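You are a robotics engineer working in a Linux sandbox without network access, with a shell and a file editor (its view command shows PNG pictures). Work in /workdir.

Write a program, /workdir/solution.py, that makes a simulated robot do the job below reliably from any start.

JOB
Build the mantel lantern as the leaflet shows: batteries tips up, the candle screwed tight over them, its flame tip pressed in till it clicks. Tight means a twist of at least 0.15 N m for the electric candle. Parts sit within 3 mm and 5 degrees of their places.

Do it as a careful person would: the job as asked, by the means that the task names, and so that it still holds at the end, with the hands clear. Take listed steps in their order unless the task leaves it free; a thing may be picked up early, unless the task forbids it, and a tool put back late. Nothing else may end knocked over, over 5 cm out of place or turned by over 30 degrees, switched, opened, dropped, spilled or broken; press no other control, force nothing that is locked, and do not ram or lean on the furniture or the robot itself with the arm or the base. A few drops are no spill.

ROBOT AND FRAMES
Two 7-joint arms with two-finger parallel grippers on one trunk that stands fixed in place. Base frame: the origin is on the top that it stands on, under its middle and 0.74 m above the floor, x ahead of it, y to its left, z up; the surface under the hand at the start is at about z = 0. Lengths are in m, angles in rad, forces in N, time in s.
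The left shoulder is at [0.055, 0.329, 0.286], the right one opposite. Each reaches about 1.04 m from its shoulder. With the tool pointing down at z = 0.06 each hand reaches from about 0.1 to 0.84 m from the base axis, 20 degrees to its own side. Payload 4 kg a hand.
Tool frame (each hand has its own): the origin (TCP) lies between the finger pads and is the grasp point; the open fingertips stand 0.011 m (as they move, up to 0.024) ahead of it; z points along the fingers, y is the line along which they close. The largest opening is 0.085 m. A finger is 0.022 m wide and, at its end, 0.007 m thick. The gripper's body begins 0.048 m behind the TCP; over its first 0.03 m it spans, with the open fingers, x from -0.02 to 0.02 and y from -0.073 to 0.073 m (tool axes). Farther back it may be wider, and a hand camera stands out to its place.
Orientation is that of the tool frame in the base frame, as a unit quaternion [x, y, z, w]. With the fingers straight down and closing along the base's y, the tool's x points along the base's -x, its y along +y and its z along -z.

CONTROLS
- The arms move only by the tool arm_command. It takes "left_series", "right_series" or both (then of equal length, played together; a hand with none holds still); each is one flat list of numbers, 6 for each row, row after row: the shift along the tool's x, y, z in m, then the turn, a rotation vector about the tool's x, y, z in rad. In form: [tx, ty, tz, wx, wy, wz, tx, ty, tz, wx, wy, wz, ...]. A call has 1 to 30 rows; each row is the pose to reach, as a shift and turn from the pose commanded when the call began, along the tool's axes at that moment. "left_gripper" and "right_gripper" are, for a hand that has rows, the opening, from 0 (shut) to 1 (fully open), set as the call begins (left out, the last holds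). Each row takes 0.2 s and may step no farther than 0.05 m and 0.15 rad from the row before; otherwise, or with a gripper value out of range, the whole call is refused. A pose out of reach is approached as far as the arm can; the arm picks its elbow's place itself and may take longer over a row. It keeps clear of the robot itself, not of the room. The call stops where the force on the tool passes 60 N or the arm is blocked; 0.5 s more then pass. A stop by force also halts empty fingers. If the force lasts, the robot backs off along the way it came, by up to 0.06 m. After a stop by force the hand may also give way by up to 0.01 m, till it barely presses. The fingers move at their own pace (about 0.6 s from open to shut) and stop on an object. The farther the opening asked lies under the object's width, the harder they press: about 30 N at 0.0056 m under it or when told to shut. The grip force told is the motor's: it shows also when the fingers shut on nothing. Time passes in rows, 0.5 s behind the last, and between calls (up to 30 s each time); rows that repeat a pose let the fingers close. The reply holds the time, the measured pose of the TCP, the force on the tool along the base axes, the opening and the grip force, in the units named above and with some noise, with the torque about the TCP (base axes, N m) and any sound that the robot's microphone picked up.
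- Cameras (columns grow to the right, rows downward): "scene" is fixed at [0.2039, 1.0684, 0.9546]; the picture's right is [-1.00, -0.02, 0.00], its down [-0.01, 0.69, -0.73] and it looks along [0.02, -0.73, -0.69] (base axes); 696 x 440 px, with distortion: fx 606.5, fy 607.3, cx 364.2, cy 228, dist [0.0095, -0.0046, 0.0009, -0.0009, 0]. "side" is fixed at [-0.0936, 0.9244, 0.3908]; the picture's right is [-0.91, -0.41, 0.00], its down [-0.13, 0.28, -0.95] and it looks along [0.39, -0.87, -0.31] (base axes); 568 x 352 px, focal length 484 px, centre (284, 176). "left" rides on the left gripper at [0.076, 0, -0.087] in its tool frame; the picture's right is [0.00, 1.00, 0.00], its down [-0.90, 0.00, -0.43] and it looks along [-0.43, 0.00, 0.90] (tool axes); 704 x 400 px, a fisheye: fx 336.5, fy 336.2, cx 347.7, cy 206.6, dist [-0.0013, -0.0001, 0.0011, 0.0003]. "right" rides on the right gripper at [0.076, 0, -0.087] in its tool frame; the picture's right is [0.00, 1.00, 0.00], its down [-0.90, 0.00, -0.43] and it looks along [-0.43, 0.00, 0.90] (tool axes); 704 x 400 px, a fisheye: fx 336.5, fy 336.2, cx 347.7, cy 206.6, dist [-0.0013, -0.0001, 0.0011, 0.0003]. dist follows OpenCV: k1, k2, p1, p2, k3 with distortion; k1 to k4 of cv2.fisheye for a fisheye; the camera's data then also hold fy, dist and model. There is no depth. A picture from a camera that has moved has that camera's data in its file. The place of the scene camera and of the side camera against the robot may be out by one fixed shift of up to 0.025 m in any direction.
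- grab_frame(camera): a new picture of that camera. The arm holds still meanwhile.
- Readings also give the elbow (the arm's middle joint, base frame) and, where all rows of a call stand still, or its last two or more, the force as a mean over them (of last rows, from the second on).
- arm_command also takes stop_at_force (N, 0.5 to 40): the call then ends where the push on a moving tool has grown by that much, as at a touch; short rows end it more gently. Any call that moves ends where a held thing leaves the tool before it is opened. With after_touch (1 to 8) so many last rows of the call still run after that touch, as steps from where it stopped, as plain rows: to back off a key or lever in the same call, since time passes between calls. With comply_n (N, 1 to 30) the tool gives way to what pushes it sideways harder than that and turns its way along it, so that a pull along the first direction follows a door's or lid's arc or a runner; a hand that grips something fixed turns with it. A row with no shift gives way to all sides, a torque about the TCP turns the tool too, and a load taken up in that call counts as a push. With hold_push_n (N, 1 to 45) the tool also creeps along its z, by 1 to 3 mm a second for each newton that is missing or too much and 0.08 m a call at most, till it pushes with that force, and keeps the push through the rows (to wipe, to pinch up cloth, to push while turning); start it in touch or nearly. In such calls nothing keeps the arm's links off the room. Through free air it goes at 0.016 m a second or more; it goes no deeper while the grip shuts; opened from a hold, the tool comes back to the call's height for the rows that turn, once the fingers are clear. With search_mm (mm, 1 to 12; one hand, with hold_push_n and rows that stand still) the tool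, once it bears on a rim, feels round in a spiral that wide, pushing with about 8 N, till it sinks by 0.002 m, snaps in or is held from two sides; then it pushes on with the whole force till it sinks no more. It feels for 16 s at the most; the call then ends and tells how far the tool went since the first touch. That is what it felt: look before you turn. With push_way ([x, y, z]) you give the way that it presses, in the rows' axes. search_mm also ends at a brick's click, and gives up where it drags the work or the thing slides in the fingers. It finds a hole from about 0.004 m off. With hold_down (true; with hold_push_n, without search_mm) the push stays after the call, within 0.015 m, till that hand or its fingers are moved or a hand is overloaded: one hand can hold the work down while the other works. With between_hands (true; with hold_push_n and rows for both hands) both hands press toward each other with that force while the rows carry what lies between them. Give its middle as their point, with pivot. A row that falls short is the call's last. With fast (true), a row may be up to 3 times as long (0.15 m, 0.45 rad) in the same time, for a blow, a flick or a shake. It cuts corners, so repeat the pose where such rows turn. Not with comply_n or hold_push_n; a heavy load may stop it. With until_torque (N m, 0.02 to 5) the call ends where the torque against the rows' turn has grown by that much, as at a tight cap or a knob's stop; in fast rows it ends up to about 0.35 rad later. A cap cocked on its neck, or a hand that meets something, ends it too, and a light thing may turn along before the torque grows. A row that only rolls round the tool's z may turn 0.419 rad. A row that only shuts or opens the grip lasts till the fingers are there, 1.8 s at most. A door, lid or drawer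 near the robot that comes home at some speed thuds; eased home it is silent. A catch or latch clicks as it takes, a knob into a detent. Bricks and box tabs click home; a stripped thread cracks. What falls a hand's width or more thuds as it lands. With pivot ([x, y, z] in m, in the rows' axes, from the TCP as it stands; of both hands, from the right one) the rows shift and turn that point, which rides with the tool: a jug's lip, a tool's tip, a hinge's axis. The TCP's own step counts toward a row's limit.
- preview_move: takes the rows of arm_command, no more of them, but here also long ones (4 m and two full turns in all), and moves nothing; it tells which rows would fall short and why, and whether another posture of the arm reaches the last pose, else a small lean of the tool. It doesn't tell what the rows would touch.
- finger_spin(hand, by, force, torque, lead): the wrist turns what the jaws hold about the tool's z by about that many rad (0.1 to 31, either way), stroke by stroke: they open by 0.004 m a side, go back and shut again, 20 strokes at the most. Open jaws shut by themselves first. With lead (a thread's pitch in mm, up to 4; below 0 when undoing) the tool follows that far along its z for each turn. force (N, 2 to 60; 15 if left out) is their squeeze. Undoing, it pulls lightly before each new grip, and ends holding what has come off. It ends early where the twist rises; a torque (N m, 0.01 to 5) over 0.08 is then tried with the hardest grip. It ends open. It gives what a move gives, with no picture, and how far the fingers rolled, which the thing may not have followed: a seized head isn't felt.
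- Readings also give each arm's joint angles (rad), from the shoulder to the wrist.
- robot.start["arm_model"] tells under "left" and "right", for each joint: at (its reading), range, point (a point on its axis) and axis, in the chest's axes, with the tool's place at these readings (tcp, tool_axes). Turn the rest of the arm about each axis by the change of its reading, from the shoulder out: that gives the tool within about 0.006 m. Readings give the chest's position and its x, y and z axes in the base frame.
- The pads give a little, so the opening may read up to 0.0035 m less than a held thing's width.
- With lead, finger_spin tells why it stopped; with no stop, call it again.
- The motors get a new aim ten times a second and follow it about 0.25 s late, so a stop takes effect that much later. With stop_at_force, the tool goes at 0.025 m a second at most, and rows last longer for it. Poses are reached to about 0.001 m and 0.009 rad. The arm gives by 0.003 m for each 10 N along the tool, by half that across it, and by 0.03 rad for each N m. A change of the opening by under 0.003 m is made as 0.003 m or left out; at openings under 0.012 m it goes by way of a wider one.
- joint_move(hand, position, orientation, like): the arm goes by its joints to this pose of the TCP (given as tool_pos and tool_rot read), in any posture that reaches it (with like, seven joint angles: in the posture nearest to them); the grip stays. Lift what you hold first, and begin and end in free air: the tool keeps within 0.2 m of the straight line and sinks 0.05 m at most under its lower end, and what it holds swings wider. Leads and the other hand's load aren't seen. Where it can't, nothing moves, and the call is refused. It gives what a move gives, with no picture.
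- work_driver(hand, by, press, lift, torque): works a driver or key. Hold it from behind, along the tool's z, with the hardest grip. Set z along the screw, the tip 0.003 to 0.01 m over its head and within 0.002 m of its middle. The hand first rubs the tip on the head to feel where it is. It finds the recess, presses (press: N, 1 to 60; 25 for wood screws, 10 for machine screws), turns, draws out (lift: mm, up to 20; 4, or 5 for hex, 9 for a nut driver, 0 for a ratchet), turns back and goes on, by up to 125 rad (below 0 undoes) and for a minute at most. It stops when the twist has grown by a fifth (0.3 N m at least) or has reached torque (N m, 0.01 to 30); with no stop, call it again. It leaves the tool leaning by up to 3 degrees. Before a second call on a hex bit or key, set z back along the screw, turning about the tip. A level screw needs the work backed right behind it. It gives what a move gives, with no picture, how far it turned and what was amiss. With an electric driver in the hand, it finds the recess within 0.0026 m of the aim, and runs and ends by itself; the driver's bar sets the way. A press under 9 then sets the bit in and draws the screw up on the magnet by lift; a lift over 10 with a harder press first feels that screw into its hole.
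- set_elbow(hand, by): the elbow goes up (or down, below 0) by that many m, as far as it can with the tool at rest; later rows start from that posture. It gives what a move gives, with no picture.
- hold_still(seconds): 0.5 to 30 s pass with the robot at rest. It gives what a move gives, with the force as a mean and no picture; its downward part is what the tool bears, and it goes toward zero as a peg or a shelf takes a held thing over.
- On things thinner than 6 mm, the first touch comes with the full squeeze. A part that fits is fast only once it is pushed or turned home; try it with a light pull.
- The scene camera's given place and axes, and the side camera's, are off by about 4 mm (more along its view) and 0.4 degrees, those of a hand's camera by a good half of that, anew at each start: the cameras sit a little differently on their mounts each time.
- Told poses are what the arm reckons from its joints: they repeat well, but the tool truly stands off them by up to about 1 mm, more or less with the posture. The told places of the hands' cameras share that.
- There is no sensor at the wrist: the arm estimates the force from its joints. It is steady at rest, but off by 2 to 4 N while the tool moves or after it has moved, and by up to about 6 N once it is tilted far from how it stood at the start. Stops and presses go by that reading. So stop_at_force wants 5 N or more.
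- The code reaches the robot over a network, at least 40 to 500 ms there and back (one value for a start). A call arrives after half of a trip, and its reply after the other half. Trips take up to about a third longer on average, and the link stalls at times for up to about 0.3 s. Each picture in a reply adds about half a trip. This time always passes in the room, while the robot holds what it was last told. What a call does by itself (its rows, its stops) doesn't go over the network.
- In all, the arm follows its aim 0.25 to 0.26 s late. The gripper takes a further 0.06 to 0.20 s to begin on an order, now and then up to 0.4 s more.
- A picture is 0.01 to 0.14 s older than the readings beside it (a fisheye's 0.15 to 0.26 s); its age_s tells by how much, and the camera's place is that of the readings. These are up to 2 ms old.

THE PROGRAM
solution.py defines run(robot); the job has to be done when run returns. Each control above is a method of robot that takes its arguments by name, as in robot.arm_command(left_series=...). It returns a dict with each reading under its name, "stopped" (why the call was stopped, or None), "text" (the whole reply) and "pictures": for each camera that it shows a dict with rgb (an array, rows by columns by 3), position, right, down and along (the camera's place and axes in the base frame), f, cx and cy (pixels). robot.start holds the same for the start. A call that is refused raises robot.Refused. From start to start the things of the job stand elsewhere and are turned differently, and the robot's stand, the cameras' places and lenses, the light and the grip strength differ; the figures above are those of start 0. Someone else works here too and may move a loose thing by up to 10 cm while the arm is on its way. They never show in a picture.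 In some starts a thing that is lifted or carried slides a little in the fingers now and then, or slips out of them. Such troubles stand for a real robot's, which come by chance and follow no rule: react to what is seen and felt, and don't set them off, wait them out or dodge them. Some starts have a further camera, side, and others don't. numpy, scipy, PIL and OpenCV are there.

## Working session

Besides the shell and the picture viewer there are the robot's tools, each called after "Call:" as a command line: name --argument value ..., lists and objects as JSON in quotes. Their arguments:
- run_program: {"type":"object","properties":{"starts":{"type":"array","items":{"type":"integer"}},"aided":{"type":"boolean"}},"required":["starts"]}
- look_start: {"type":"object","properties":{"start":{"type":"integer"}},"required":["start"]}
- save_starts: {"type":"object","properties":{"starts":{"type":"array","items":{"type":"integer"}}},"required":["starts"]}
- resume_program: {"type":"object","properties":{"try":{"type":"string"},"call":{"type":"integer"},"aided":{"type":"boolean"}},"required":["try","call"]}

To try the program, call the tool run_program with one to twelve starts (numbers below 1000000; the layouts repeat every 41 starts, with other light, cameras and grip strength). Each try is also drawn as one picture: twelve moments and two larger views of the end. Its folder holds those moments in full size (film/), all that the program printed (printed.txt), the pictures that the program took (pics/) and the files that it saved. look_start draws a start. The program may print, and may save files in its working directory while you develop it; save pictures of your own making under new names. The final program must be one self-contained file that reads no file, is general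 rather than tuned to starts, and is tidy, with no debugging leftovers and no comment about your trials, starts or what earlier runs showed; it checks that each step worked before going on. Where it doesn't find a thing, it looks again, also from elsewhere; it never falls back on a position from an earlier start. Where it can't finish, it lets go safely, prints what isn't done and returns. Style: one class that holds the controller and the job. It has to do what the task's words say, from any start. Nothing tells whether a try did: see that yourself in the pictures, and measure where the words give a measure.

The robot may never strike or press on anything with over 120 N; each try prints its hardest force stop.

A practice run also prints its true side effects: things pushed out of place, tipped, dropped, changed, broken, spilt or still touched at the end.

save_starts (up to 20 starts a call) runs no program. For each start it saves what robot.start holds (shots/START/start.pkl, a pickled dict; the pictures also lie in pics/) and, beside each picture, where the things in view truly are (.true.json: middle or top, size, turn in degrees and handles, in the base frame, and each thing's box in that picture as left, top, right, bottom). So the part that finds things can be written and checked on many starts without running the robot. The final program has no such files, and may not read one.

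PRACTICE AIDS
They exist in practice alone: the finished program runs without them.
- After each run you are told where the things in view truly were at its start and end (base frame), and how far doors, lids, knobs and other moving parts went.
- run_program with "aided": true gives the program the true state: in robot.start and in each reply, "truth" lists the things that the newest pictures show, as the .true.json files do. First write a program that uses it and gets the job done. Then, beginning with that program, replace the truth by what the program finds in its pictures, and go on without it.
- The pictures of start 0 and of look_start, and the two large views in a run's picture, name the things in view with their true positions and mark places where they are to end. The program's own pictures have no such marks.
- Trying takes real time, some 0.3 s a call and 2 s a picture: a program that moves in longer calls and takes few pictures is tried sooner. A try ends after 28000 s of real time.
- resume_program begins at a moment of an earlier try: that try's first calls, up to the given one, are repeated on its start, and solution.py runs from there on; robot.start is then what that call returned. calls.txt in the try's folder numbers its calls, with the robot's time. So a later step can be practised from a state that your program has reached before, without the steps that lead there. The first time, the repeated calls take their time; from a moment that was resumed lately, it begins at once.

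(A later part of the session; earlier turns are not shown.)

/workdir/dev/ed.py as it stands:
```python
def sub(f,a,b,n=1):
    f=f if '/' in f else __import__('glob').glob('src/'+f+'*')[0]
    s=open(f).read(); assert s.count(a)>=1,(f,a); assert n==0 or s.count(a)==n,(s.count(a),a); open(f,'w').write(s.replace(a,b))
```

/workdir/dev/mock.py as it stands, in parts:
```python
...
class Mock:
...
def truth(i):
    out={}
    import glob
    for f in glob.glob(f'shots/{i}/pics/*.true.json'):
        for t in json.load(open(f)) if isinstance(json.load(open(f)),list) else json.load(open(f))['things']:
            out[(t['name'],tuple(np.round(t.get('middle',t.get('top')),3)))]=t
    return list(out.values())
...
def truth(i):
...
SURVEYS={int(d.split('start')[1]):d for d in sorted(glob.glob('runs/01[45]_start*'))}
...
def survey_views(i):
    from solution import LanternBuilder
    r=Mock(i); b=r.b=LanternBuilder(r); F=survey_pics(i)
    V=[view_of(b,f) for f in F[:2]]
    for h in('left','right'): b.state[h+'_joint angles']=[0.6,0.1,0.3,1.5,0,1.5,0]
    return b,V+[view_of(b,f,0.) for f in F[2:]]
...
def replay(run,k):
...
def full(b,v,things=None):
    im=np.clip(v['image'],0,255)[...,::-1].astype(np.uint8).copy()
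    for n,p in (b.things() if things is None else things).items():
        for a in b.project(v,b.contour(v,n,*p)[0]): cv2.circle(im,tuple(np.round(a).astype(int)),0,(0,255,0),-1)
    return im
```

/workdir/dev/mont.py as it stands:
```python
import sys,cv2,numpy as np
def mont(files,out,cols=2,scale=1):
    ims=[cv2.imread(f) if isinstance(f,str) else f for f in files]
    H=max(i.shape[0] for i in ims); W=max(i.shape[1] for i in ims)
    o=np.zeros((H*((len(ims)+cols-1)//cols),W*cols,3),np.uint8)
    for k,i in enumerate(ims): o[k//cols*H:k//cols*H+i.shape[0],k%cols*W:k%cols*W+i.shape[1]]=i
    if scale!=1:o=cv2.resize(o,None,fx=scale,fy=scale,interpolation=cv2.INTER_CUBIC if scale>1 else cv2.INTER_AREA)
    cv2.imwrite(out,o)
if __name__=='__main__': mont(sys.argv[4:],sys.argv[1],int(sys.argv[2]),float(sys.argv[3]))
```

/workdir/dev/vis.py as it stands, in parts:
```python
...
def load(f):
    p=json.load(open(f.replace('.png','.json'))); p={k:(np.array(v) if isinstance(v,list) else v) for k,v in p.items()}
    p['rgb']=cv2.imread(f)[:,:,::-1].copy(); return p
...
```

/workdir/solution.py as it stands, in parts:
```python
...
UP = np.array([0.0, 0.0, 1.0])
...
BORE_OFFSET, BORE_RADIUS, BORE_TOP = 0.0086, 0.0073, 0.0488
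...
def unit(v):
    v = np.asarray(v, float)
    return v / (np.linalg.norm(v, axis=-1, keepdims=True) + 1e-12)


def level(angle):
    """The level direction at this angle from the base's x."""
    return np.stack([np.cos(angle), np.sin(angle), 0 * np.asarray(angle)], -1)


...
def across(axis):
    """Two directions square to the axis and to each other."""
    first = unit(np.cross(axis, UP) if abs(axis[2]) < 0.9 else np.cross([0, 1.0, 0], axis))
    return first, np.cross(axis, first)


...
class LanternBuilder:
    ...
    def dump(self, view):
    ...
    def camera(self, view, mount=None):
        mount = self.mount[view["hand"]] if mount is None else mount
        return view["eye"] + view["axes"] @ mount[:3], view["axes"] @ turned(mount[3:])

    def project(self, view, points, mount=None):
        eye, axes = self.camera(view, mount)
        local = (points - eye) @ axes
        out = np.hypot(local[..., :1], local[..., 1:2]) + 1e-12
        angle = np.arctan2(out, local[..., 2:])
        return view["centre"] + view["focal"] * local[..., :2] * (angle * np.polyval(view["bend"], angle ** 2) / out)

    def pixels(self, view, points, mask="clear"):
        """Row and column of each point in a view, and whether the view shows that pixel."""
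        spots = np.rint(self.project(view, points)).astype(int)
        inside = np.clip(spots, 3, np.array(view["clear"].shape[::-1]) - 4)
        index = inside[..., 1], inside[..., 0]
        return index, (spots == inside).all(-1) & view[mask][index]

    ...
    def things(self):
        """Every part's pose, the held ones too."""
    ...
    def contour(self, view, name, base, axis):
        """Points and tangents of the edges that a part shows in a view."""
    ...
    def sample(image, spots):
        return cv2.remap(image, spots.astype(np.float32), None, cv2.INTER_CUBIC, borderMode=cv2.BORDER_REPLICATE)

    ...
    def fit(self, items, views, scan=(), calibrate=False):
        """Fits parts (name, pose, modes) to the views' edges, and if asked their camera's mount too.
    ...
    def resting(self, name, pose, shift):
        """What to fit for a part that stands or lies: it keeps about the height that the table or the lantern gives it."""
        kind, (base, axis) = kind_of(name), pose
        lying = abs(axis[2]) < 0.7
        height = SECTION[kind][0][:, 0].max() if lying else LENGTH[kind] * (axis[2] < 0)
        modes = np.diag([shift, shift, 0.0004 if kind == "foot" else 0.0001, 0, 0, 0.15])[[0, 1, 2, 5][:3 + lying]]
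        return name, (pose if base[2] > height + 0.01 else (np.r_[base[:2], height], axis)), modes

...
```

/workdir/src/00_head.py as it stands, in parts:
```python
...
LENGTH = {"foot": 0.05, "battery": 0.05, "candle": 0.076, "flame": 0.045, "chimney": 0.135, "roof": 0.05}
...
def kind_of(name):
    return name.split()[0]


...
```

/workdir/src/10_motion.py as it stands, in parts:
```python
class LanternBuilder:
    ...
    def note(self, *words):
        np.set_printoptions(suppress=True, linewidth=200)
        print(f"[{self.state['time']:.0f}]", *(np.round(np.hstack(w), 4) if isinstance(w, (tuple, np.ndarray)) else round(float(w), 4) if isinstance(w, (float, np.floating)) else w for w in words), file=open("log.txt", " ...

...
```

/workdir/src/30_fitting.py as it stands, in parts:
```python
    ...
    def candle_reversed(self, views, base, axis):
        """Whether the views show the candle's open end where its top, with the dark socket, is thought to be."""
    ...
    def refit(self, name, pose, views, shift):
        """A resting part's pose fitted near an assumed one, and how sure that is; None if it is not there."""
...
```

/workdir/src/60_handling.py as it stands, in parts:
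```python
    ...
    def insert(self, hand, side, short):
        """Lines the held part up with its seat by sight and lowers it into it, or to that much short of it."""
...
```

```bash
cd /workdir && cat > dev/lg.sh <<'E'
# dev/lg.sh RUN_startN [from-pattern [to-pattern]] : the log without the chatter
sed -n "/${2:-plan }/,${3:+/$3/}${3:-\$}p" /dev/null 2>/dev/null
awk -v a="${2:-plan }" -v b="${3:-NEVERMATCH}" '$0~a{on=1} on{print} on&&$0~b{exit}' runs/$1*/log.txt | sed 's/stopped in row \([0-9]*\).*tool got/STOP\1/; s/  */ /g; s/\[ /[/g; s/ \]/]/g; s/ -\?0\. -\?0\. 1\.\]/]/; s/\([ [-]\)0\./\1./g' | awk '/\] view /{printf "v%s ",$3; next} /refit foot/{if(!ENVIRON["F"])next} {print}' | cut -c1-230
E
sed -i '/dev\/null/d' dev/lg.sh
sh dev/lg.sh 021_start0 "plan candle" "measure candle" | head -50; echo ------; sh dev/lg.sh 021_start2 "plan flame" | head -30
```

```text
[226] plan candle 1.0632 left [.7071 . -.7071] [. -. -1.]
v33 [237] refit candle [.3251 .4918 .0229 -.9866 -.1634 .] .2738 .3786
[237] refit candle [.4186 .4133 .0229 -.9188 .3946 .] .1582 .2823
[237] refit candle [.4042 .4507 .0229 -.546 .8378 .] .1551 .5008
[237] refit candle [.4248 .4276 .0229 -.6623 .7492 .] .1145 .2037
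[237] Setback: the candle is not where it was
v34 v35 v36 [258] block .9719 [.24 .232] 1.5708
[258] refit candle [.206 .4672 .0229 .9703 .2418 .] .753 .9958
[258] plan candle 1.1584 left [.7071 . -.7071] [. -. -1.]
v37 [269] refit candle [.2098 .4676 .0229 .9721 .2344 .] .4419 .4491
[269] refit candle [.3553 .4838 .0229 -.0075 -1. .] .148 .5216
[269] refit candle [.3547 .5171 .0229 -.0006 -1. .] .1007 .5589
[269] refit candle [.2867 .4567 .0229 -.0233 -.9997 .] .1655 .4338
[269] Setback: the candle is not where it was
v38 v39 v40 [291] block .9309 [.238 .232] 1.6232
[291] refit candle [.2061 .467 .0229 .9707 .2405 .] .7536 .9924
[291] plan candle 1.4738 left [.7071 . -.7071] [. -. -1.]
v41 [302] refit candle [.2088 .4677 .0229 .9726 .2324 .] .4736 .4457
[302] refit candle [.358 .4826 .0229 -.0452 -.999 .] .1362 .5648
[302] refit candle [.351 .4412 .0229 .0458 .999 .] .1345 .2163
[302] refit candle [.2891 .4504 .0229 -.0099 -1. .] .1434 .5313
[302] Setback: the candle is not where it was
v42 v43 v44 [322] block .8826 [.238 .232] 1.597
[322] refit candle [.2058 .467 .0229 .9703 .2418 .] .761 .9959
[322] plan candle 1.1221 left [.7071 . -.7071] [-.0378 .1518 -.9877]
v45 [334] refit candle [.284 .4856 .0229 -.9723 -.2337 .] .4608 .4484
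[334] refit candle [.3566 .5167 .0229 -.053 -.9986 .] .1403 .2075
[334] refit candle [.3565 .4788 .0229 .0039 -1. .] .1367 .2028
[334] refit candle [.2898 .4751 .0229 -.532 .8467 .] .267 .3952
[334] Setback: the candle is not where it was
v46 v47 v48 [355] block .9598 [.238 .23] 1.5708
[355] refit candle [.2061 .467 .0229 .9705 .2412 .] .7578 .9962
[355] plan candle 1.1284 left [.7071 . -.7071] [. -. -1.]
v49 [367] refit candle [.2097 .4676 .0229 .9721 .2345 .] .4223 .446
[367] refit candle [.3561 .484 .0229 -.0169 -.9999 .] .1409 .5022
[367] refit candle [.3588 .4423 .0229 -.0831 .9965 .] .1114 .5234
[367] refit candle [.3323 .3886 .0229 .787 .617 .] .1881 .4181
[367] Setback: the candle is not where it was
v50 v51 v52 [389] block .9181 [.238 .232] 1.5708
[389] refit candle [.2061 .4669 .0229 .9709 .2394 .] .7611 .971
[389] plan candle 1.3741 left [.7071 . -.7071] [-.0375 .1519 -.9877]
v53 [400] refit candle [.2844 .4861 .0229 -.9706 -.2409 .] .4673 .4896
[400] refit candle [.3583 .5161 .0229 -.0735 -.9973 .] .1265 .2075
[400] refit candle [.356 .4797 .0229 .0118 -.9999 .] .1294 .5357
[400] refit candle [.2881 .476 .0229 -.5698 .8218 .] .2587 .3112
[400] Setback: the candle is not where it was
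v54 v55 v56 [422] block .943 [.238 .232] 1.6232
[422] refit candle [.2798 .4854 .0229 -.9703 -.2421 .] .7119 .9932
[422] plan candle 4.7627 left [.9962 . -.0872] [.0748 -.2998 -.9511]
v57 [430] refit candle [.2795 .4851 .0228 -.9704 -.2416 .] .7283 .8909
------
[505] plan flame 2.7953 left [.9848 . -.1736] [. . -1.]
v55 [532] refit flame [.1598 -.1828 .0072 -.9999 .0133 .] .7309 1.01
v56 [535] refit flame [.1597 -.1832 .0072 -.9998 .0174 .] .6949 .2169
[535] refit flame [.1597 -.1832 .0072 -.9998 .0178 .] .6946 .2169
[535] Setback: the flame is not where it was
v57 v58 v59 [560] block .9433 [.24 .038] 4.7386
[560] refit flame [.1607 -.1812 .0072 -.9996 .0273 .] .6248 1.01
[560] plan flame 2.821 left [.9848 . -.1736] [. . -1.]
v60 [570] refit flame [.1599 -.1828 .0072 -1. .0094 .] .7397 1.01
v61 [573] refit flame [.1597 -.1831 .0072 -.9999 .0135 .] .6957 .2169
[573] refit flame [.1597 -.1831 .0072 -.9999 .0137 .] .6958 .2169
[573] Setback: the flame is not where it was
v62 v63 v64 [594] block .9026 [.242 .03] 1.5184
[594] refit flame [.1628 -.1817 .0072 -.9998 .0213 .] .6068 1.01
[594] plan flame 2.8647 left [.9848 . -.1736] [. . -1.]
v65 [604] refit flame [.1598 -.1826 .0072 -.9999 .0126 .] .7389 1.01
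v66 [607] refit flame [.1594 -.1829 .0072 -.9999 .0128 .] .7048 .2169
[607] refit flame [.1595 -.1829 .0072 -.9999 .0133 .] .7047 .2169
[607] Setback: the flame is not where it was
v67 v68 v69 [628] block 1.01 [.24 .038] 4.7124
[628] refit flame [.1629 -.1817 .0072 -.9997 .0226 .] .5743 1.0087
[628] plan flame 2.803 left [.9848 . -.1736] [. . -1.]
v70 [638] refit flame [.1599 -.1829 .0072 -.9999 .0153 .] .7347 1.01
v71 [641] refit flame [.1594 -.1828 .0072 -1. .0073 .] .7066 .2169
[641] refit flame [.1594 -.1828 .0072 -1. .008 .] .7073 .2169
[641] Setback: the flame is not where it was
v72 v73 v74 [662] block 1.01 [.238 .036] 4.7124
[662] refit flame [.1632 -.182 .0072 -.9995 .0305 .] .6165 1.01
[662] plan flame 3.1414 left [.9848 . -.1736] [. . -1.]
v75 [671] refit flame [.1599 -.1829 .0072 -.9999 .0122 .] .7291 1.01
```

```bash
cd /workdir && cat dev/sv.py dev/mock.py | head -130
```

```text
# python3 dev/sv.py run scale cols views... : views with the believed contours
from mock import *
from mont import mont
ims=[]
for k in sys.argv[4:]:
    b,v=replay(sys.argv[1],int(k)); im=full(b,v)[:,70:634]; cv2.putText(im,k,(5,20),0,.6,(0,255,255),2); ims.append(im)
mont(ims,'v/a.png',int(sys.argv[3]),float(sys.argv[2]))
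import sys,pickle,time,json; sys.path.insert(0,'.'); sys.path.insert(0,'dev')
import numpy as np
from scipy.spatial.transform import Rotation
np.set_printoptions(precision=4,suppress=True,linewidth=170)
class Mock:
    "kinematics only"
    class Refused(Exception): pass
    def __init__(s,i):
        s.i=i; s.start=pickle.load(open(f'shots/{i}/start.pkl','rb')); s.b=None; s.log=[]
    def put(s,h,q):
        p,R=s.b.forward(s.b.arms[h],np.array([q]))[:2]
        return {h+'_tool_pos':p[0].tolist(),h+'_tool_rot':Rotation.from_matrix(R[0]).as_quat().tolist(),h+'_joint angles':list(q),'stopped':None,'text':''}
    def joint_move(s,hand,position,orientation,like):
        s.log.append(('jm',hand,np.round(position,3))); return s.put(hand,np.array(like))
    def arm_command(s,**k):
        out={'stopped':None,'text':''}
        for h in('left','right'):
            if h+'_series' in k:
                p,R=s.b.pose(h); q=s.b.joints(h)
                for r in np.reshape(k[h+'_series'],(-1,6)):
                    q=s.b.inverse(h,(p+R@r[:3])[None],(R@Rotation.from_rotvec(r[3:]).as_matrix())[None],q[None],8,False)[0][0]
                out.update(s.put(h,q))
                if h+'_gripper' in k: out[h+'_grip_width']=k[h+'_gripper']*.085
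        return out
    def grab_frame(s,camera): return {'pictures':{}}
def truth(i):
    out={}
    import glob
    for f in glob.glob(f'shots/{i}/pics/*.true.json'):
        for t in json.load(open(f)) if isinstance(json.load(open(f)),list) else json.load(open(f))['things']:
            out[(t['name'],tuple(np.round(t.get('middle',t.get('top')),3)))]=t
    return list(out.values())
import glob,cv2
def truth(i):
    th={}
    for f in glob.glob(f'shots/{i}/pics/*.true.json'):
        for t in json.load(open(f))['things']: th[(t['name'],tuple(t['centre']))]=t
    out={}; nb=0
    for (n,c),t in sorted(th.items()):
        n={'tip':'flame'}.get(n.split()[-1],n.split()[-1]); c=np.array(c); y=np.radians(t['yaw'])
        if n=='battery': nb+=1; n=f'battery {nb}'
        if n in('leaflet','block'): out[n]=(c,y); continue
        L={'foot':.05,'battery':.05,'candle':.076,'flame':.045,'chimney':.135,'roof':.05}[n.split()[0]]
        a=np.array([0,0,1.])
        if t['tilt']>45:
            y+={'candle':np.pi,'flame':-np.pi/2,'battery':np.pi}[n.split()[0]]; a=np.array([np.cos(y),np.sin(y),0])
        out[n]=(c-a*L/2,a)
    if i==22: out['block']=(np.array([.19,.085,.009]),-np.pi/2)
    return out
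def loadpic(f):
    p=json.load(open(f.replace('.png','.json'))); p['rgb']=cv2.imread(f)[:,:,::-1].copy(); return p
SURVEYS={int(d.split('start')[1]):d for d in sorted(glob.glob('runs/01[45]_start*'))}
def survey_pics(i):
    return [f for f in sorted(glob.glob(SURVEYS[i]+'/pics/*.png')) if 'left' in f or 'right' in f]
def view_of(b,f,opening=None):
    "offline view from a saved hand picture"
    CAMERA_AT=np.array([.076,0,-.087])
    p=loadpic(f); h='left' if 'left' in f.split('/')[-1] else 'right'
    A=Rotation.from_matrix(np.column_stack([p['right'],p['down'],p['along']])).as_matrix()
    M=np.array([[0,-.902,-.4317],[1,0,0],[0,-.4317,.902]]); R=Rotation.from_matrix(A@M.T).as_matrix()
    b.state[h+'_tool_pos']=p['position']-R@CAMERA_AT; b.state[h+'_tool_rot']=Rotation.from_matrix(R).as_quat()
    if opening is not None: b.state[h+'_grip_width']=opening
    return b.read_picture(h,p)
def survey_views(i):
    from solution import LanternBuilder
    r=Mock(i); b=r.b=LanternBuilder(r); F=survey_pics(i)
    V=[view_of(b,f) for f in F[:2]]
    for h in('left','right'): b.state[h+'_joint angles']=[0.6,0.1,0.3,1.5,0,1.5,0]
    return b,V+[view_of(b,f,0.) for f in F[2:]]
def overlay(b,v,name,pose,size=200,pad=12):
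    from solution import LENGTH,kind_of
    P,_=b.contour(v,name,*pose); tip=b.project(v,pose[0]+pose[1]*LENGTH[kind_of(name)]); uv=np.vstack([b.project(v,P),tip]); c=(uv.max(0)+uv.min(0))/2; n=int((uv.max(0)-uv.min(0)).max())+2*pad
    im=np.clip(v['image'],0,255)[...,::-1].astype(np.uint8); s=size/n
    im=cv2.resize(cv2.getRectSubPix(np.ascontiguousarray(im),(n,n),tuple(map(float,c))),(size,size),interpolation=cv2.INTER_CUBIC)
    for k,a in enumerate(uv): cv2.circle(im,tuple(np.round((a-c)*s+size/2-.5).astype(int)),3 if k==len(uv)-1 else 1 if size>250 else 0,(0,0,255) if k==len(uv)-1 else (0,255,0),-1)
    return im
def true_world(i):
    from solution import LanternBuilder,level,UP
    r=Mock(i); b=r.b=LanternBuilder(r); T=truth(i); b.room={}; b.calibrated={'left','right'}
    c,y=T.pop('leaflet'); b.room['leaflet']=b.box(c[:2],y,[((1,0,0),.218),((-1,0,0),.218),((0,0,1),.272),((0,1,0),.1),((0,-.891,.454),.093),((0,0,-1),0)])
    back=round((y+np.pi/2)/(np.pi/2))%4
    b.room['wall']=b.convex([-level(back*np.pi/2)],[-(.45 if back else (.75 if c[0]>.5 else .68))])
    for k,o in enumerate({0:(.73,min(.64,.64+c[1]),None,.73),1:(1.03,.43,.13,None),3:(1.03,None,.13,.43)}[back]):
        if o: b.room[f'board {k}']=b.convex([-level(k*np.pi/2),UP],[-o,.17])
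    if 'block' in T:
        c,y=T.pop('block'); b.enter_block(c[:2],y)
    b.parts=T
    b.bore_angle=[np.radians(t['yaw']) for f in glob.glob(f'shots/{i}/pics/*.true.json') for t in json.load(open(f))['things'] if t['name']=='lantern foot'][0]
    for h in('left','right'): b.state.update(r.put(h,[0.6,0.1,0.3,1.5,0,1.5,0]))
    return b
def replay(run,k):
    "builder state and view at view number k of a run"
    from solution import LanternBuilder
    run=glob.glob(f'runs/{run}*')[0]; i=int(run.split('start')[1])%41
    r=Mock(i if i<30 else 0); b=r.b=getattr(replay,'b',None) or LanternBuilder(r); replay.b=b; b.note=lambda *w:print(*[np.round(np.hstack(x),4) if isinstance(x,(tuple,np.ndarray)) else x for x in w])
    d=pickle.load(open(f'{run}/view_{k:03d}.pkl','rb')); h=d.pop('hand'); b.rays={}
    for n,v in d.items(): setattr(b,n,v)
    f=[f for f in sorted(glob.glob(run+'/pics/*.png')) if '/000_' not in f][k-1]
    v=b.read_picture(h,loadpic(f))
    if 'leaflet' in b.room: b.cover_leaflet(v)
    return b,v
def full(b,v,things=None):
    im=np.clip(v['image'],0,255)[...,::-1].astype(np.uint8).copy()
    for n,p in (b.things() if things is None else things).items():
        for a in b.project(v,b.contour(v,n,*p)[0]): cv2.circle(im,tuple(np.round(a).astype(int)),0,(0,255,0),-1)
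    return im
```

```bash
cd /workdir && cat > dev/sv.py <<'E'
# python3 dev/sv.py scale cols run:view run:view,view ... : views with the believed contours
from mock import *
from mont import mont
ims=[]
for a in sys.argv[3:]:
  run,ks=a.split(':')
  for k in ks.split(','):
    b,v=replay(run,int(k)); im=full(b,v)[:,70:634]; cv2.putText(im,run[-2:]+':'+k,(5,20),0,.6,(0,255,255),2); ims.append(im)
mont(ims,'v/a.png',int(sys.argv[2]),float(sys.argv[1]))
E
sed -i "s#run=glob.glob(f'runs/{run}\*')\[0\]#run=sorted(glob.glob(f'runs/{run}*'),key=len)[0]#" dev/mock.py; sed -i 's#runs/$1\*/log.txt#$(ls -d runs/$1* | head -1)/log.txt#' dev/lg.sh
python3 dev/sv.py 0.9 2 021_start0:33,37 021_start2:55,56
```

```text
(no output)
```

View /workdir/v/a.png

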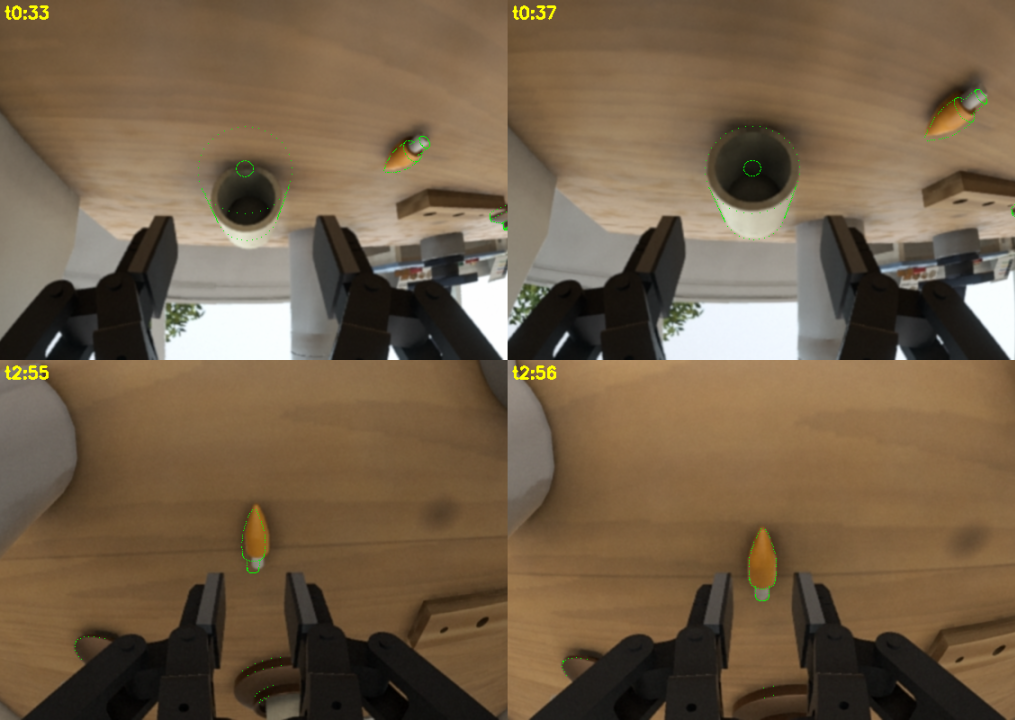

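```bash
cd /workdir && cat > dev/cands.py <<'E'
# collect (builder-less) views of the lying candle with its true pose -> v/candle.pkl
from mock import *
from solution import *
out=[]
def add(b,v,pose,tag):
    base,axis=pose; mid=base+axis*.038
    d=np.linalg.norm(v['eye']-mid)
    if d>.62 or not b.pixels(v,np.array([base,mid,base+axis*.076]))[1].all(): return
    b.parts={'candle':pose}; b.held={'left':None,'right':None}
    (p,s),=b.fit([b.resting('candle',pose,.004)],[v],['candle'])
    if s<.5: return
    keep={k:v[k] for k in v if k!='colours'}; keep['image']=v['image'].astype(np.float16); keep['light']=v['light'].astype(np.float16)
    out.append((tag,keep,dict(b.mount),p,s,d))
for i in SURVEYS:
    b,V=survey_views(i); b.note=lambda *a:None
    for k,v in enumerate(V): add(b,v,truth(i)['candle'],f'{i}:{k}')
for run in sorted(glob.glob('runs/02[01]_*')):
    i=int(run.split('start')[1]); T=truth(i)['candle']
    for k in range(1,len(glob.glob(run+'/view_*.pkl'))+1):
        d=pickle.load(open(f'{run}/view_{k:03d}.pkl','rb'))
        if 'candle' in d['seated'] or any(l and l[0]=='candle' for l in d['held'].values()): break
        p=d['parts'].get('candle',T)
        if p[1]@T[1]<0: p=(p[0]+.076*p[1],-p[1])
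        b,v=replay(run[5:],k); b.note=lambda *a:None; add(b,v,p,f'r{i}:{k}')
pickle.dump(out,open('/tmp/candle.pkl','wb')); print(len(out))
E
time python3 dev/cands.py
cat > dev/c2.py <<'E'
from mock import *
from solution import *
from mont import mont
D=pickle.load(open('/tmp/candle.pkl','rb')); b=LanternBuilder(Mock(0)); ims={1:[],-1:[]}
for tag,v,m,(base,axis),s,d in D:
    b.mount=m
    for end,sg in ((base,-1),(base+.076*axis,1)):
        f=sg*unit(v['eye']-end)@axis
        if f>.12:
            c=b.project(v,end); n=int(.075/np.linalg.norm(v['eye']-end)*336)
            im=cv2.resize(cv2.getRectSubPix(np.ascontiguousarray(np.clip(v['image'].astype(np.float32),0,255)[...,::-1].astype(np.uint8)),(n,n),tuple(map(float,c))),(90,90),interpolation=cv2.INTER_CUBIC)
            cv2.putText(im,f'{tag} {f:.1f}',(1,9),0,.3,(0,255,255)); ims[sg].append((f,im))
print(len(ims[1]),len(ims[-1]))
L=[]
for sg in (-1,1):
    a=sorted(ims[sg],key=lambda x:x[0]); L+=[a[k][1] for k in np.linspace(0,len(a)-1,42).astype(int)]
mont(L,'v/a.png',14,1)
E
python3 dev/c2.py
```

```text
171
37 81
real	1m31.064s
user	1m27.776s
sys	0m2.855s
```

View /workdir/v/a.png

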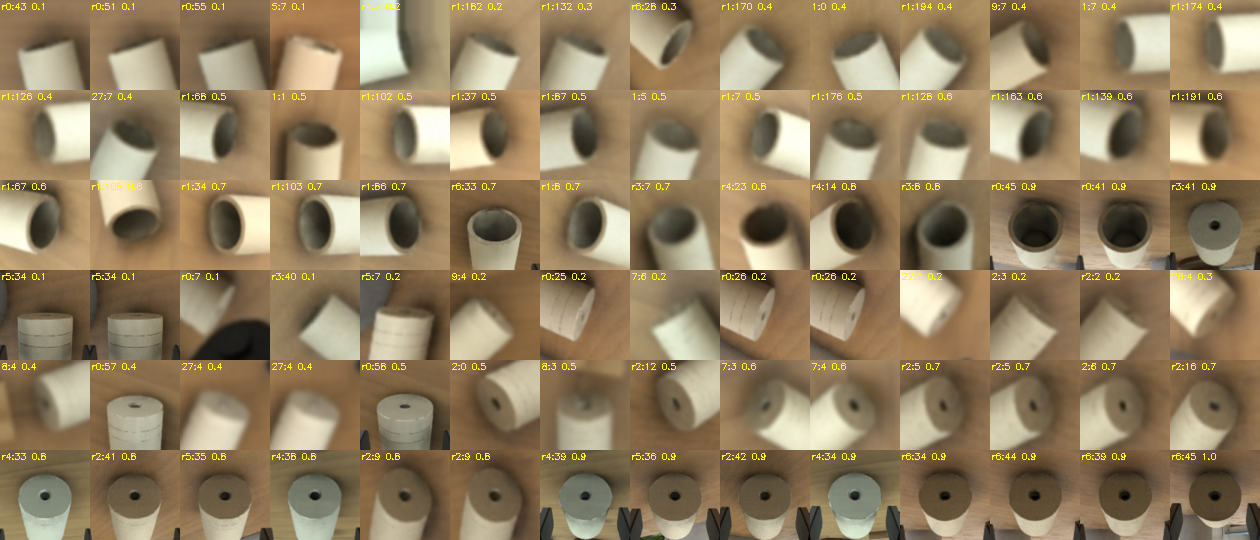

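```bash
cd /workdir && cat > dev/c3.py <<'E'
from mock import *
from solution import *
D=pickle.load(open('/tmp/candle.pkl','rb')); b=LanternBuilder(Mock(0)); R={1:[],-1:[]}
for tag,v,m,(base,axis),s,d in D:
    if tag.startswith('r3:') and int(tag[3:])>40: continue
    b.mount=m; ring=level(np.arange(12)*math.pi/6)[:,:2]@np.array(across(axis)); L=v['light'].astype(np.float32)
    for end,sg in ((base,-1),(base+.076*axis,1)):
        way=b.camera(v)[0]-end; f=sg*unit(way)@axis
        if f>.2:
            c,mid,rim=(b.sample(L,b.project(v,end+r*ring)[None])[0] for r in (.0025,.0115,.0207))
            R[sg].append((f,np.linalg.norm(way),np.median(rim)-np.median(mid),np.percentile(mid,20)-c.min(),np.percentile(rim,25)-np.percentile(mid,25),tag))
for sg in R:
    print('open' if sg<0 else 'closed')
    print(' | '.join('%.1f %.2f: %.2f %.2f %.2f'%r[:5] for r in sorted(R[sg])[::1 if sg<0 else 2]))
E
python3 dev/c3.py
```

```text
closed
0.2 0.46: 0.02 -0.06 0.02 | 0.3 0.57: -0.02 0.10 -0.06 | 0.4 0.16: -0.02 0.73 -0.05 | 0.5 0.13: -0.01 0.90 -0.11 | 0.5 0.52: 0.07 0.20 -0.06 | 0.6 0.56: 0.05 0.36 -0.05 | 0.7 0.58: -0.01 0.68 -0.08 | 0.7 0.48: 0.02 0.73 -0.13 | 0.8 0.15: -0.01 1.18 -0.05 | 0.8 0.15: 0.01 1.86 -0.01 | 0.9 0.12: 0.03 1.61 -0.06 | 0.9 0.12: 0.02 1.79 -0.02 | 0.9 0.15: -0.01 2.23 -0.06 | 0.9 0.15: -0.02 2.31 -0.09
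open
0.2 0.31: 0.25 -0.19 0.38 | 0.2 0.44: 0.16 -0.01 0.15 | 0.2 0.45: 0.17 -0.17 0.21 | 0.3 0.46: 0.20 -0.04 0.19 | 0.3 0.48: 0.38 0.04 0.19 | 0.3 0.50: 0.44 -0.14 0.63 | 0.3 0.43: 0.45 -0.23 0.47 | 0.4 0.47: 0.40 -0.07 0.08 | 0.4 0.38: 0.31 -0.04 0.13 | 0.4 0.48: 0.28 -0.17 0.12 | 0.4 0.46: 0.17 -0.12 0.13 | 0.4 0.49: 0.23 -0.07 0.15 | 0.4 0.46: 0.34 -0.13 0.14 | 0.4 0.49: 0.44 -0.12 0.44 | 0.4 0.49: 0.18 -0.07 0.09 | 0.4 0.49: 0.31 -0.04 0.13 | 0.4 0.47: 0.34 -0.23 0.45 | 0.4 0.47: 0.29 0.00 0.11 | 0.4 0.43: 0.46 -0.08 0.39 | 0.4 0.47: 0.33 -0.12 0.23 | 0.4 0.48: 0.36 -0.08 0.19 | 0.4 0.48: 0.49 -0.02 0.35 | 0.4 0.36: 0.47 -0.10 0.35 | 0.5 0.38: 0.61 -0.17 0.73 | 0.5 0.38: 0.58 -0.09 0.59 | 0.5 0.46: 0.65 -0.12 0.53 | 0.5 0.37: 0.34 -0.14 0.38 | 0.5 0.37: 0.43 -0.10 0.45 | 0.5 0.37: 0.50 -0.18 0.51 | 0.5 0.39: 0.51 -0.21 0.62 | 0.5 0.39: 0.60 -0.22 0.82 | 0.5 0.40: 0.74 -0.14 0.68 | 0.5 0.51: 0.20 -0.11 0.17 | 0.5 0.51: 0.42 -0.07 0.29 | 0.5 0.39: 0.47 -0.17 0.41 | 0.5 0.39: 0.56 -0.12 0.53 | 0.5 0.48: 0.20 -0.12 0.19 | 0.6 0.40: 0.54 -0.13 0.56 | 0.6 0.50: 0.37 -0.09 0.39 | 0.6 0.51: 0.49 -0.12 0.44 | 0.6 0.54: 0.76 -0.16 0.87 | 0.6 0.59: 0.64 -0.06 0.70 | 0.6 0.53: 0.74 -0.19 0.78 | 0.6 0.54: 0.70 -0.25 0.87 | 0.6 0.58: 0.70 -0.07 0.67 | 0.6 0.28: 0.79 -0.03 0.83 | 0.6 0.28: 0.85 -0.12 0.81 | 0.6 0.59: 0.76 -0.10 0.71 | 0.6 0.32: 0.68 -0.12 0.71 | 0.7 0.29: 0.80 -0.13 0.93 | 0.7 0.27: 0.68 -0.00 0.72 | 0.7 0.27: 0.59 -0.08 0.83 | 0.7 0.30: 0.92 -0.08 0.94 | 0.7 0.30: 0.82 -0.04 0.89 | 0.7 0.27: 0.65 -0.27 0.84 | 0.7 0.15: 0.58 0.09 0.79 | 0.7 0.47: 0.77 -0.15 0.89 | 0.7 0.29: 0.61 -0.12 0.72 | 0.7 0.29: 0.68 -0.07 0.77 | 0.7 0.52: 0.60 -0.26 0.69 | 0.8 0.52: 1.00 -0.06 0.80 | 0.8 0.52: 1.01 -0.08 0.85 | 0.8 0.52: 1.02 -0.09 0.89 | 0.8 0.34: 0.93 -0.10 0.84 | 0.8 0.15: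 0.01 1.41 -0.18 | 0.8 0.44: 0.98 -0.23 1.11 | 0.9 0.14: 0.74 0.15 0.82 | 0.9 0.14: 0.76 0.13 0.87 | 0.9 0.14: 0.76 0.13 0.86 | 0.9 0.14: 0.78 0.09 0.85 | 0.9 0.14: 0.78 0.15 0.76
```

```bash
cd /workdir
python3 - <<'E'
import sys; sys.path.insert(0,'dev')
from ed import sub
sub('30','''            if facing > 0.25 and self.pixels(view, end + 0.012 * ring)[1].all():
                inner, outer = (self.sample(view["light"], self.project(view, end + radius * ring)[None])[0]
                                for radius in (0.0025, 0.0115))
                vote += sign * np.clip(np.percentile(outer, 20) - inner.min() - 0.1, -0.2, 0.2) * facing / (way @ way)''',
'''            if facing > 0.2 and self.pixels(view, end + 0.012 * ring)[1].all():
                socket, face, rim = (self.sample(view["light"], self.project(view, end + radius * ring)[None])[0]
                                     for radius in (0.0025, 0.0115, 0.0207))
                closed = np.percentile(face, 20) - socket.min() + np.median(face) - np.median(rim) + 0.1
                vote += sign * np.clip(closed, -0.5, 0.5) * facing / (way @ way)''')
sub('30','''        if name == "candle" and self.candle_reversed(views, *pose):
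            turned_round = pose[0] + LENGTH[name] * pose[1], -pose[1]
            pose, strength = self.fit([self.resting(name, turned_round, 0.002)], chosen)[0]
        likeness = max(self.likeness(shown, name, pose) for shown in (views, chosen[:1]))
        self.note("refit", name, pose, strength, likeness)
        end_on = abs(unit(chosen[0]["eye"] - pose[0]) @ pose[1]) > 0.93      # its side and colours are then hidden
        there = strength > 0.35 and likeness > 0.5 or strength > 0.5 and likeness > (0.15 if end_on else 0.35)
        return (pose, strength * likeness) if there else None''',
'''        likeness = max(self.likeness(shown, name, pose) for shown in (views, chosen[:1]))
        self.note("refit", name, pose, strength, likeness)
        if may_turn and (self.candle_reversed(views, *pose) if name == "candle" else likeness < 0.5 and not pose[1][2] > 0.7):
            other = self.refit(name, end_for_end(name, pose), views, 0.003, False)
            if name == "candle" or other and other[1] > 1.1 * strength * likeness:
                return other
        there = strength > 0.35 and likeness > 0.5 or strength > 0.5 and likeness > 0.15
        return (pose, strength * likeness) if there else None''')
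sub('30','def refit(self, name, pose, views, shift):','def refit(self, name, pose, views, shift, may_turn=True):')
sub('00','''def width_of(load):''','''def end_for_end(name, pose):
    return pose[0] + pose[1] * LENGTH[kind_of(name)], -pose[1]


def width_of(load):''')
E
sh dev/lg.sh 021_start1 "bores" "does not stand" | cut -c1-170 | awk 'NR<=34'; echo ...;  sh dev/lg.sh 021_start1 "plan battery 2" "does not stand" | cut -c1-170 | head -22; echo ...; sh dev/lg.sh 021_start1 "plan battery 2" "nowhere" | cut -c1-170 | grep -B4 -A14 inspect
```

```text
[67] bores 5.0
v12 v13 v14 v15 v16 [97] calibrated right [-.0022 .0002 .0022 -.003 .0042 .0026] [.4285 .1239 .] [.689 .6349 .7105 .684 .6964]
[97] bores 4.5
[97] plan battery 1 4.3191 left [.9613 . -.2756] [. -. -1.]
v17 [110] refit battery 1 [.6698 .0886 .0068 .0606 .9982 .] .6192 .9665
v18 [112] refit battery 1 [.6695 .0883 .0068 .0737 .9973 .] .6182 .9187
[120] grasp [.0005 .0006 -.0008]
[132] watcher right [.1498 -.1498 .1421] 2.0522 .1193 -.9659 .0
[134] refused left 3 [-.2411 .9242 -.216 1.345 -.6397 1.1893 -1.0304] [-.3367 1.1061 -.3598 1.4865 -.664 1.4893 2.5109] [.5966 .1846 .127] [.4476 .1427 .1425] it found no
v19 v20 [148] measure battery 1 [-.0015 -.0005 .0004] [.0045 .015 -.0002] .695 .696 [.4268 .1261 .0001] .6874
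[155] lower battery 1 .0535 [.4356 .1266 .0541] None [-1.2 -.8 .4]
v21 v22 [157] measure battery 1 [-.0006 -.0002 -.0001] [-.0015 .0056 .] .7079 .7065 [.4277 .1253 .0001] .6639
[163] lower battery 1 .0425 [.4362 .1268 .0506] STOP8 [-.5 .2 .2]
v23 v24 [166] measure battery 1 [.0002 . .] [-.0002 -.0007 -.] .7109 .7087 [.4277 .1255 -.] .6742
[170] lower battery 1 .0425 [.4359 .1264 .0506] STOP7 [-.4 .2 1.5]
v25 v26 [173] measure battery 1 [-.0002 .0002 .0015] [.0189 .0227 -.0006] .7317 .7358 [.4277 .1255 .0001] .6652
[179] lower battery 1 .0425 [.4364 .1258 .0501] STOP7 [-.4 .4 2.]
v27 v28 [182] measure battery 1 [-.0003 .0001 -.0001] [.0004 .0003 .] .7232 .7248 [.4281 .1251 .0001] .6724
[187] lower battery 1 .0425 [.4358 .1259 .0495] STOP6 [.7 -.1 .8]
v29 v30 [190] measure battery 1 [.0001 .0002 .0001] [.0053 .0008 -.] .7155 .7156 [.4278 .1254 -.] .6581
[196] lower battery 1 .0425 [.4358 .1257 .0498] STOP8 [-.8 .7 1.2]
v31 v32 [199] measure battery 1 [-.0002 .0001 -.] [-.0006 -.0026 -.] .7033 .703 [.4279 .1254 .] .6642
[205] lower battery 1 .0425 [.4356 .1261 .0496] STOP7 [. -.9 .6]
[205] Setback: the battery 1 did not go into its seat
v33 v34 v35 v36 v37 [229] calibrated right [-.0022 .0003 .0022 -.0029 .0038 .0024] [.4285 .1237 .] [.6619 .6473 .6634 .6851 .6867]
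[229] bores 5.0
[240] watcher right [.1835 -.1059 .1421] 1.9782 .114 -1.0 .0
v38 v39 [245] measure battery 1 [.0003 -.0002 .0002] [-.003 .0029 -.] .7158 .7156 [.4277 .1254 -.0001] .6939
[250] lower battery 1 .0535 [.4357 .1258 .0524] None [-1.1 -.9 1.8]
v40 v41 [252] measure battery 1 [-.0011 -. -.] [-.002 -.005 -.] .7057 .7054 [.4272 .1249 .0002] .673
[256] lower battery 1 .0425 [.436 .1256 .0489] STOP8 [-2.6 -.5 .6]
v42 v43 [259] measure battery 1 [-.0002 -.0001 .0002] [-.0008 .0033 -.] .7218 .7218 [.4275 .125 .0002] .6721
[264] lower battery 1 .0425 [.4359 .1259 .0485] STOP7 [-.2 -.5 2.2]
v44 v45 [267] measure battery 1 [-.0002 .0003 .0002] [.0052 -.0005 -.] .7076 .7075 [.4279 .1247 .0002] .6797
...
[281] plan battery 2 3.4775 right [.5 . -.866] [.9135 .4067 .]
v48 [292] refit battery 2 [.8259 -.0872 -.] .7977 .2169
v49 [294] refit battery 2 [.8258 -.0873 -.] .791 .2099
[298] grasp [-.0011 .0005 -.0002]
[313] watcher left [. .2118 .1421] 2.0984 .0981 -.9903 .0
v50 v51 [323] measure battery 2 [-.0005 .001 -.0008] [.0097 .0235 -.0005] .6981 .7135 [.4295 .1233 -.0003] .6491
[330] lower battery 2 .0535 [.4206 .1227 .0537] None [.5 .4 -.6]
v52 v53 [332] measure battery 2 [-.0026 .0002 .0025] [.019 .0089 -.0003] .7493 .7699 [.4295 .1229 -.0002] .6509
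[338] lower battery 2 .0425 [.4215 .1222 .0454] None [-1.9 -.9 4.5]
[339] lower battery 2 .026 [.4215 .1219 .0454] STOP4 [.4 .7 -.5]
v54 v55 [342] measure battery 2 [.0007 -.0001 -.001] [-.003 .0002 -.] .7281 .749 [.4294 .1229 -.0002] .6493
[349] lower battery 2 .0425 [.4204 .1225 .0464] STOP10 [-.2 1.1 -.5]
v56 v57 [352] measure battery 2 [.0001 .0001 -.0002] [-.0004 .0033 .] .767 .767 [.4294 .1231 -.0002] .6528
[358] lower battery 2 .0425 [.421 .1221 .0469] STOP10 [.6 -.8 -.9]
v58 v59 [361] measure battery 2 [.0002 .0002 .0001] [-.008 .0063 -.0001] .7637 .7554 [.4294 .1231 -.0002] .6511
[366] lower battery 2 .0425 [.42 .122 .0462] STOP10 [.1 -.7 -.9]
v60 v61 [369] measure battery 2 [-.0004 -.0003 -.0002] [.0102 -.0058 -.0001] .7494 .7242 [.4294 .1231 -.0002] .643
[375] lower battery 2 .0425 [.4202 .1226 .0466] STOP9 [-1.6 .6 .5]
v62 v63 [378] measure battery 2 [. -.0002 .0003] [-.0024 -.0055 -.] .7513 .7515 [.4293 .1233 -.0002] .6494
[382] lower battery 2 .0425 [.4211 .1224 .0466] STOP10 [.2 .6 1.]
[383] Setback: the battery 2 did not go into its seat
v64 v65 v66 v67 v68 [407] calibrated left [.0013 -.0015 -.001 -.0042 -.0005 -.0004] [.4311 .124 -.0001] [.6371 .6176 .6357 .6685 .6724]
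...
[662] lower battery 2 .0425 [.4211 .123 .0469] STOP7 [-.3 .8 .6]
v117 v118 [665] measure battery 2 [.0004 -.0001 -.0004] [.0024 -.0016 .] .712 .7108 [.4295 .1234 -.0003] .6422
[671] lower battery 2 .0425 [.421 .1201 .042] None [.5 -1.2 -.5]
[674] lower battery 2 .013 [.4216 .1209 .0179] None [-.5 -4.4 8.5]
v119 v120 [679] inspect battery 2 [.0048 .0016 -.0003] [-.1006 -.0211 .9947] .674 .7007
[679] Setback: the battery 2 does not stand in its seat
[679] plan battery 2 3.8992 right [. . -1.] [.9781 .2079 .]
v121 [690] refit battery 2 [.4242 .1246 .0197 -.1006 -.0211 .9947] .6119 .3028
v122 [693] refit battery 2 [.4244 .1246 .0197 -.1006 -.0211 .9947] .5672 .1165
[693] Setback: the battery 2 is not where it was
v123 v124 v125 [710] block 1.0078 [.644 .054] 2.6442
v126 v127 v128 [734] block 1.0085 [.644 .054] 2.6442
v129 v130 v131 [757] block .9153 [.642 .052] 2.6965
v132 v133 v134 [774] block .8509 [.644 .054] 2.6442
v135 v136 v137 [793] block .8691 [.64 .054] 2.6442
v138 v139 v140 [810] block .8678 [.642 .054] 2.6442
v141 v142 v143 [829] block .9026 [.636 .054] 5.7858
v144 v145 v146 [845] block .8805 [.64 .052] 2.6442
[845] Setback: the battery 2 is nowhere to be seen
```

```bash
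cd /workdir && cat > dev/zv.py <<'E'
# python3 dev/zv.py size cols height span run:views... : zoom on the lantern axis at a height (m), span in m; believed state after the fit (next view's state)
from mock import *
from solution import *
from mont import mont
size,cols,height,span=int(sys.argv[1]),int(sys.argv[2]),float(sys.argv[3]),float(sys.argv[4]); ims=[]
for a in sys.argv[5:]:
  run,ks=a.split(':')
  for k in ks.split(','):
    b,v=replay(run,int(k)); f=b.parts['foot'][0]; P=f+height*UP; c=b.project(v,P); n=int(span/np.linalg.norm(v['eye']-P)*336); s=size/n
    im=cv2.resize(cv2.getRectSubPix(np.ascontiguousarray(np.clip(v['image']*1.3,0,255)[...,::-1].astype(np.uint8)),(n,n),tuple(map(float,c))),(size,size),interpolation=cv2.INTER_CUBIC)
    def dots(P,col):
        for q in b.project(v,P): cv2.circle(im,tuple(np.round((q-c)*s+size/2-.5).astype(int)),0,col,-1)
    for name,p in b.things().items(): dots(b.contour(v,name,*p)[0],(0,255,0))
    if b.bore_angle is not None and 'candle' not in b.seated:
        for sg in (1,-1): dots(f+BORE_TOP*UP+sg*BORE_OFFSET*level(b.bore_angle)+BORE_RADIUS*level(np.arange(30)*math.pi/15),(0,0,255))
    cv2.putText(im,run[-2:]+':'+k+v['hand'][0],(3,12),0,.4,(0,255,255)); ims.append(im)
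mont(ims,'v/a.png',cols,1)
E
python3 dev/zv.py 310 4 .06 .075 021_start1:23,24,29,30,56,57,60,61
```

```text
(no output)
```

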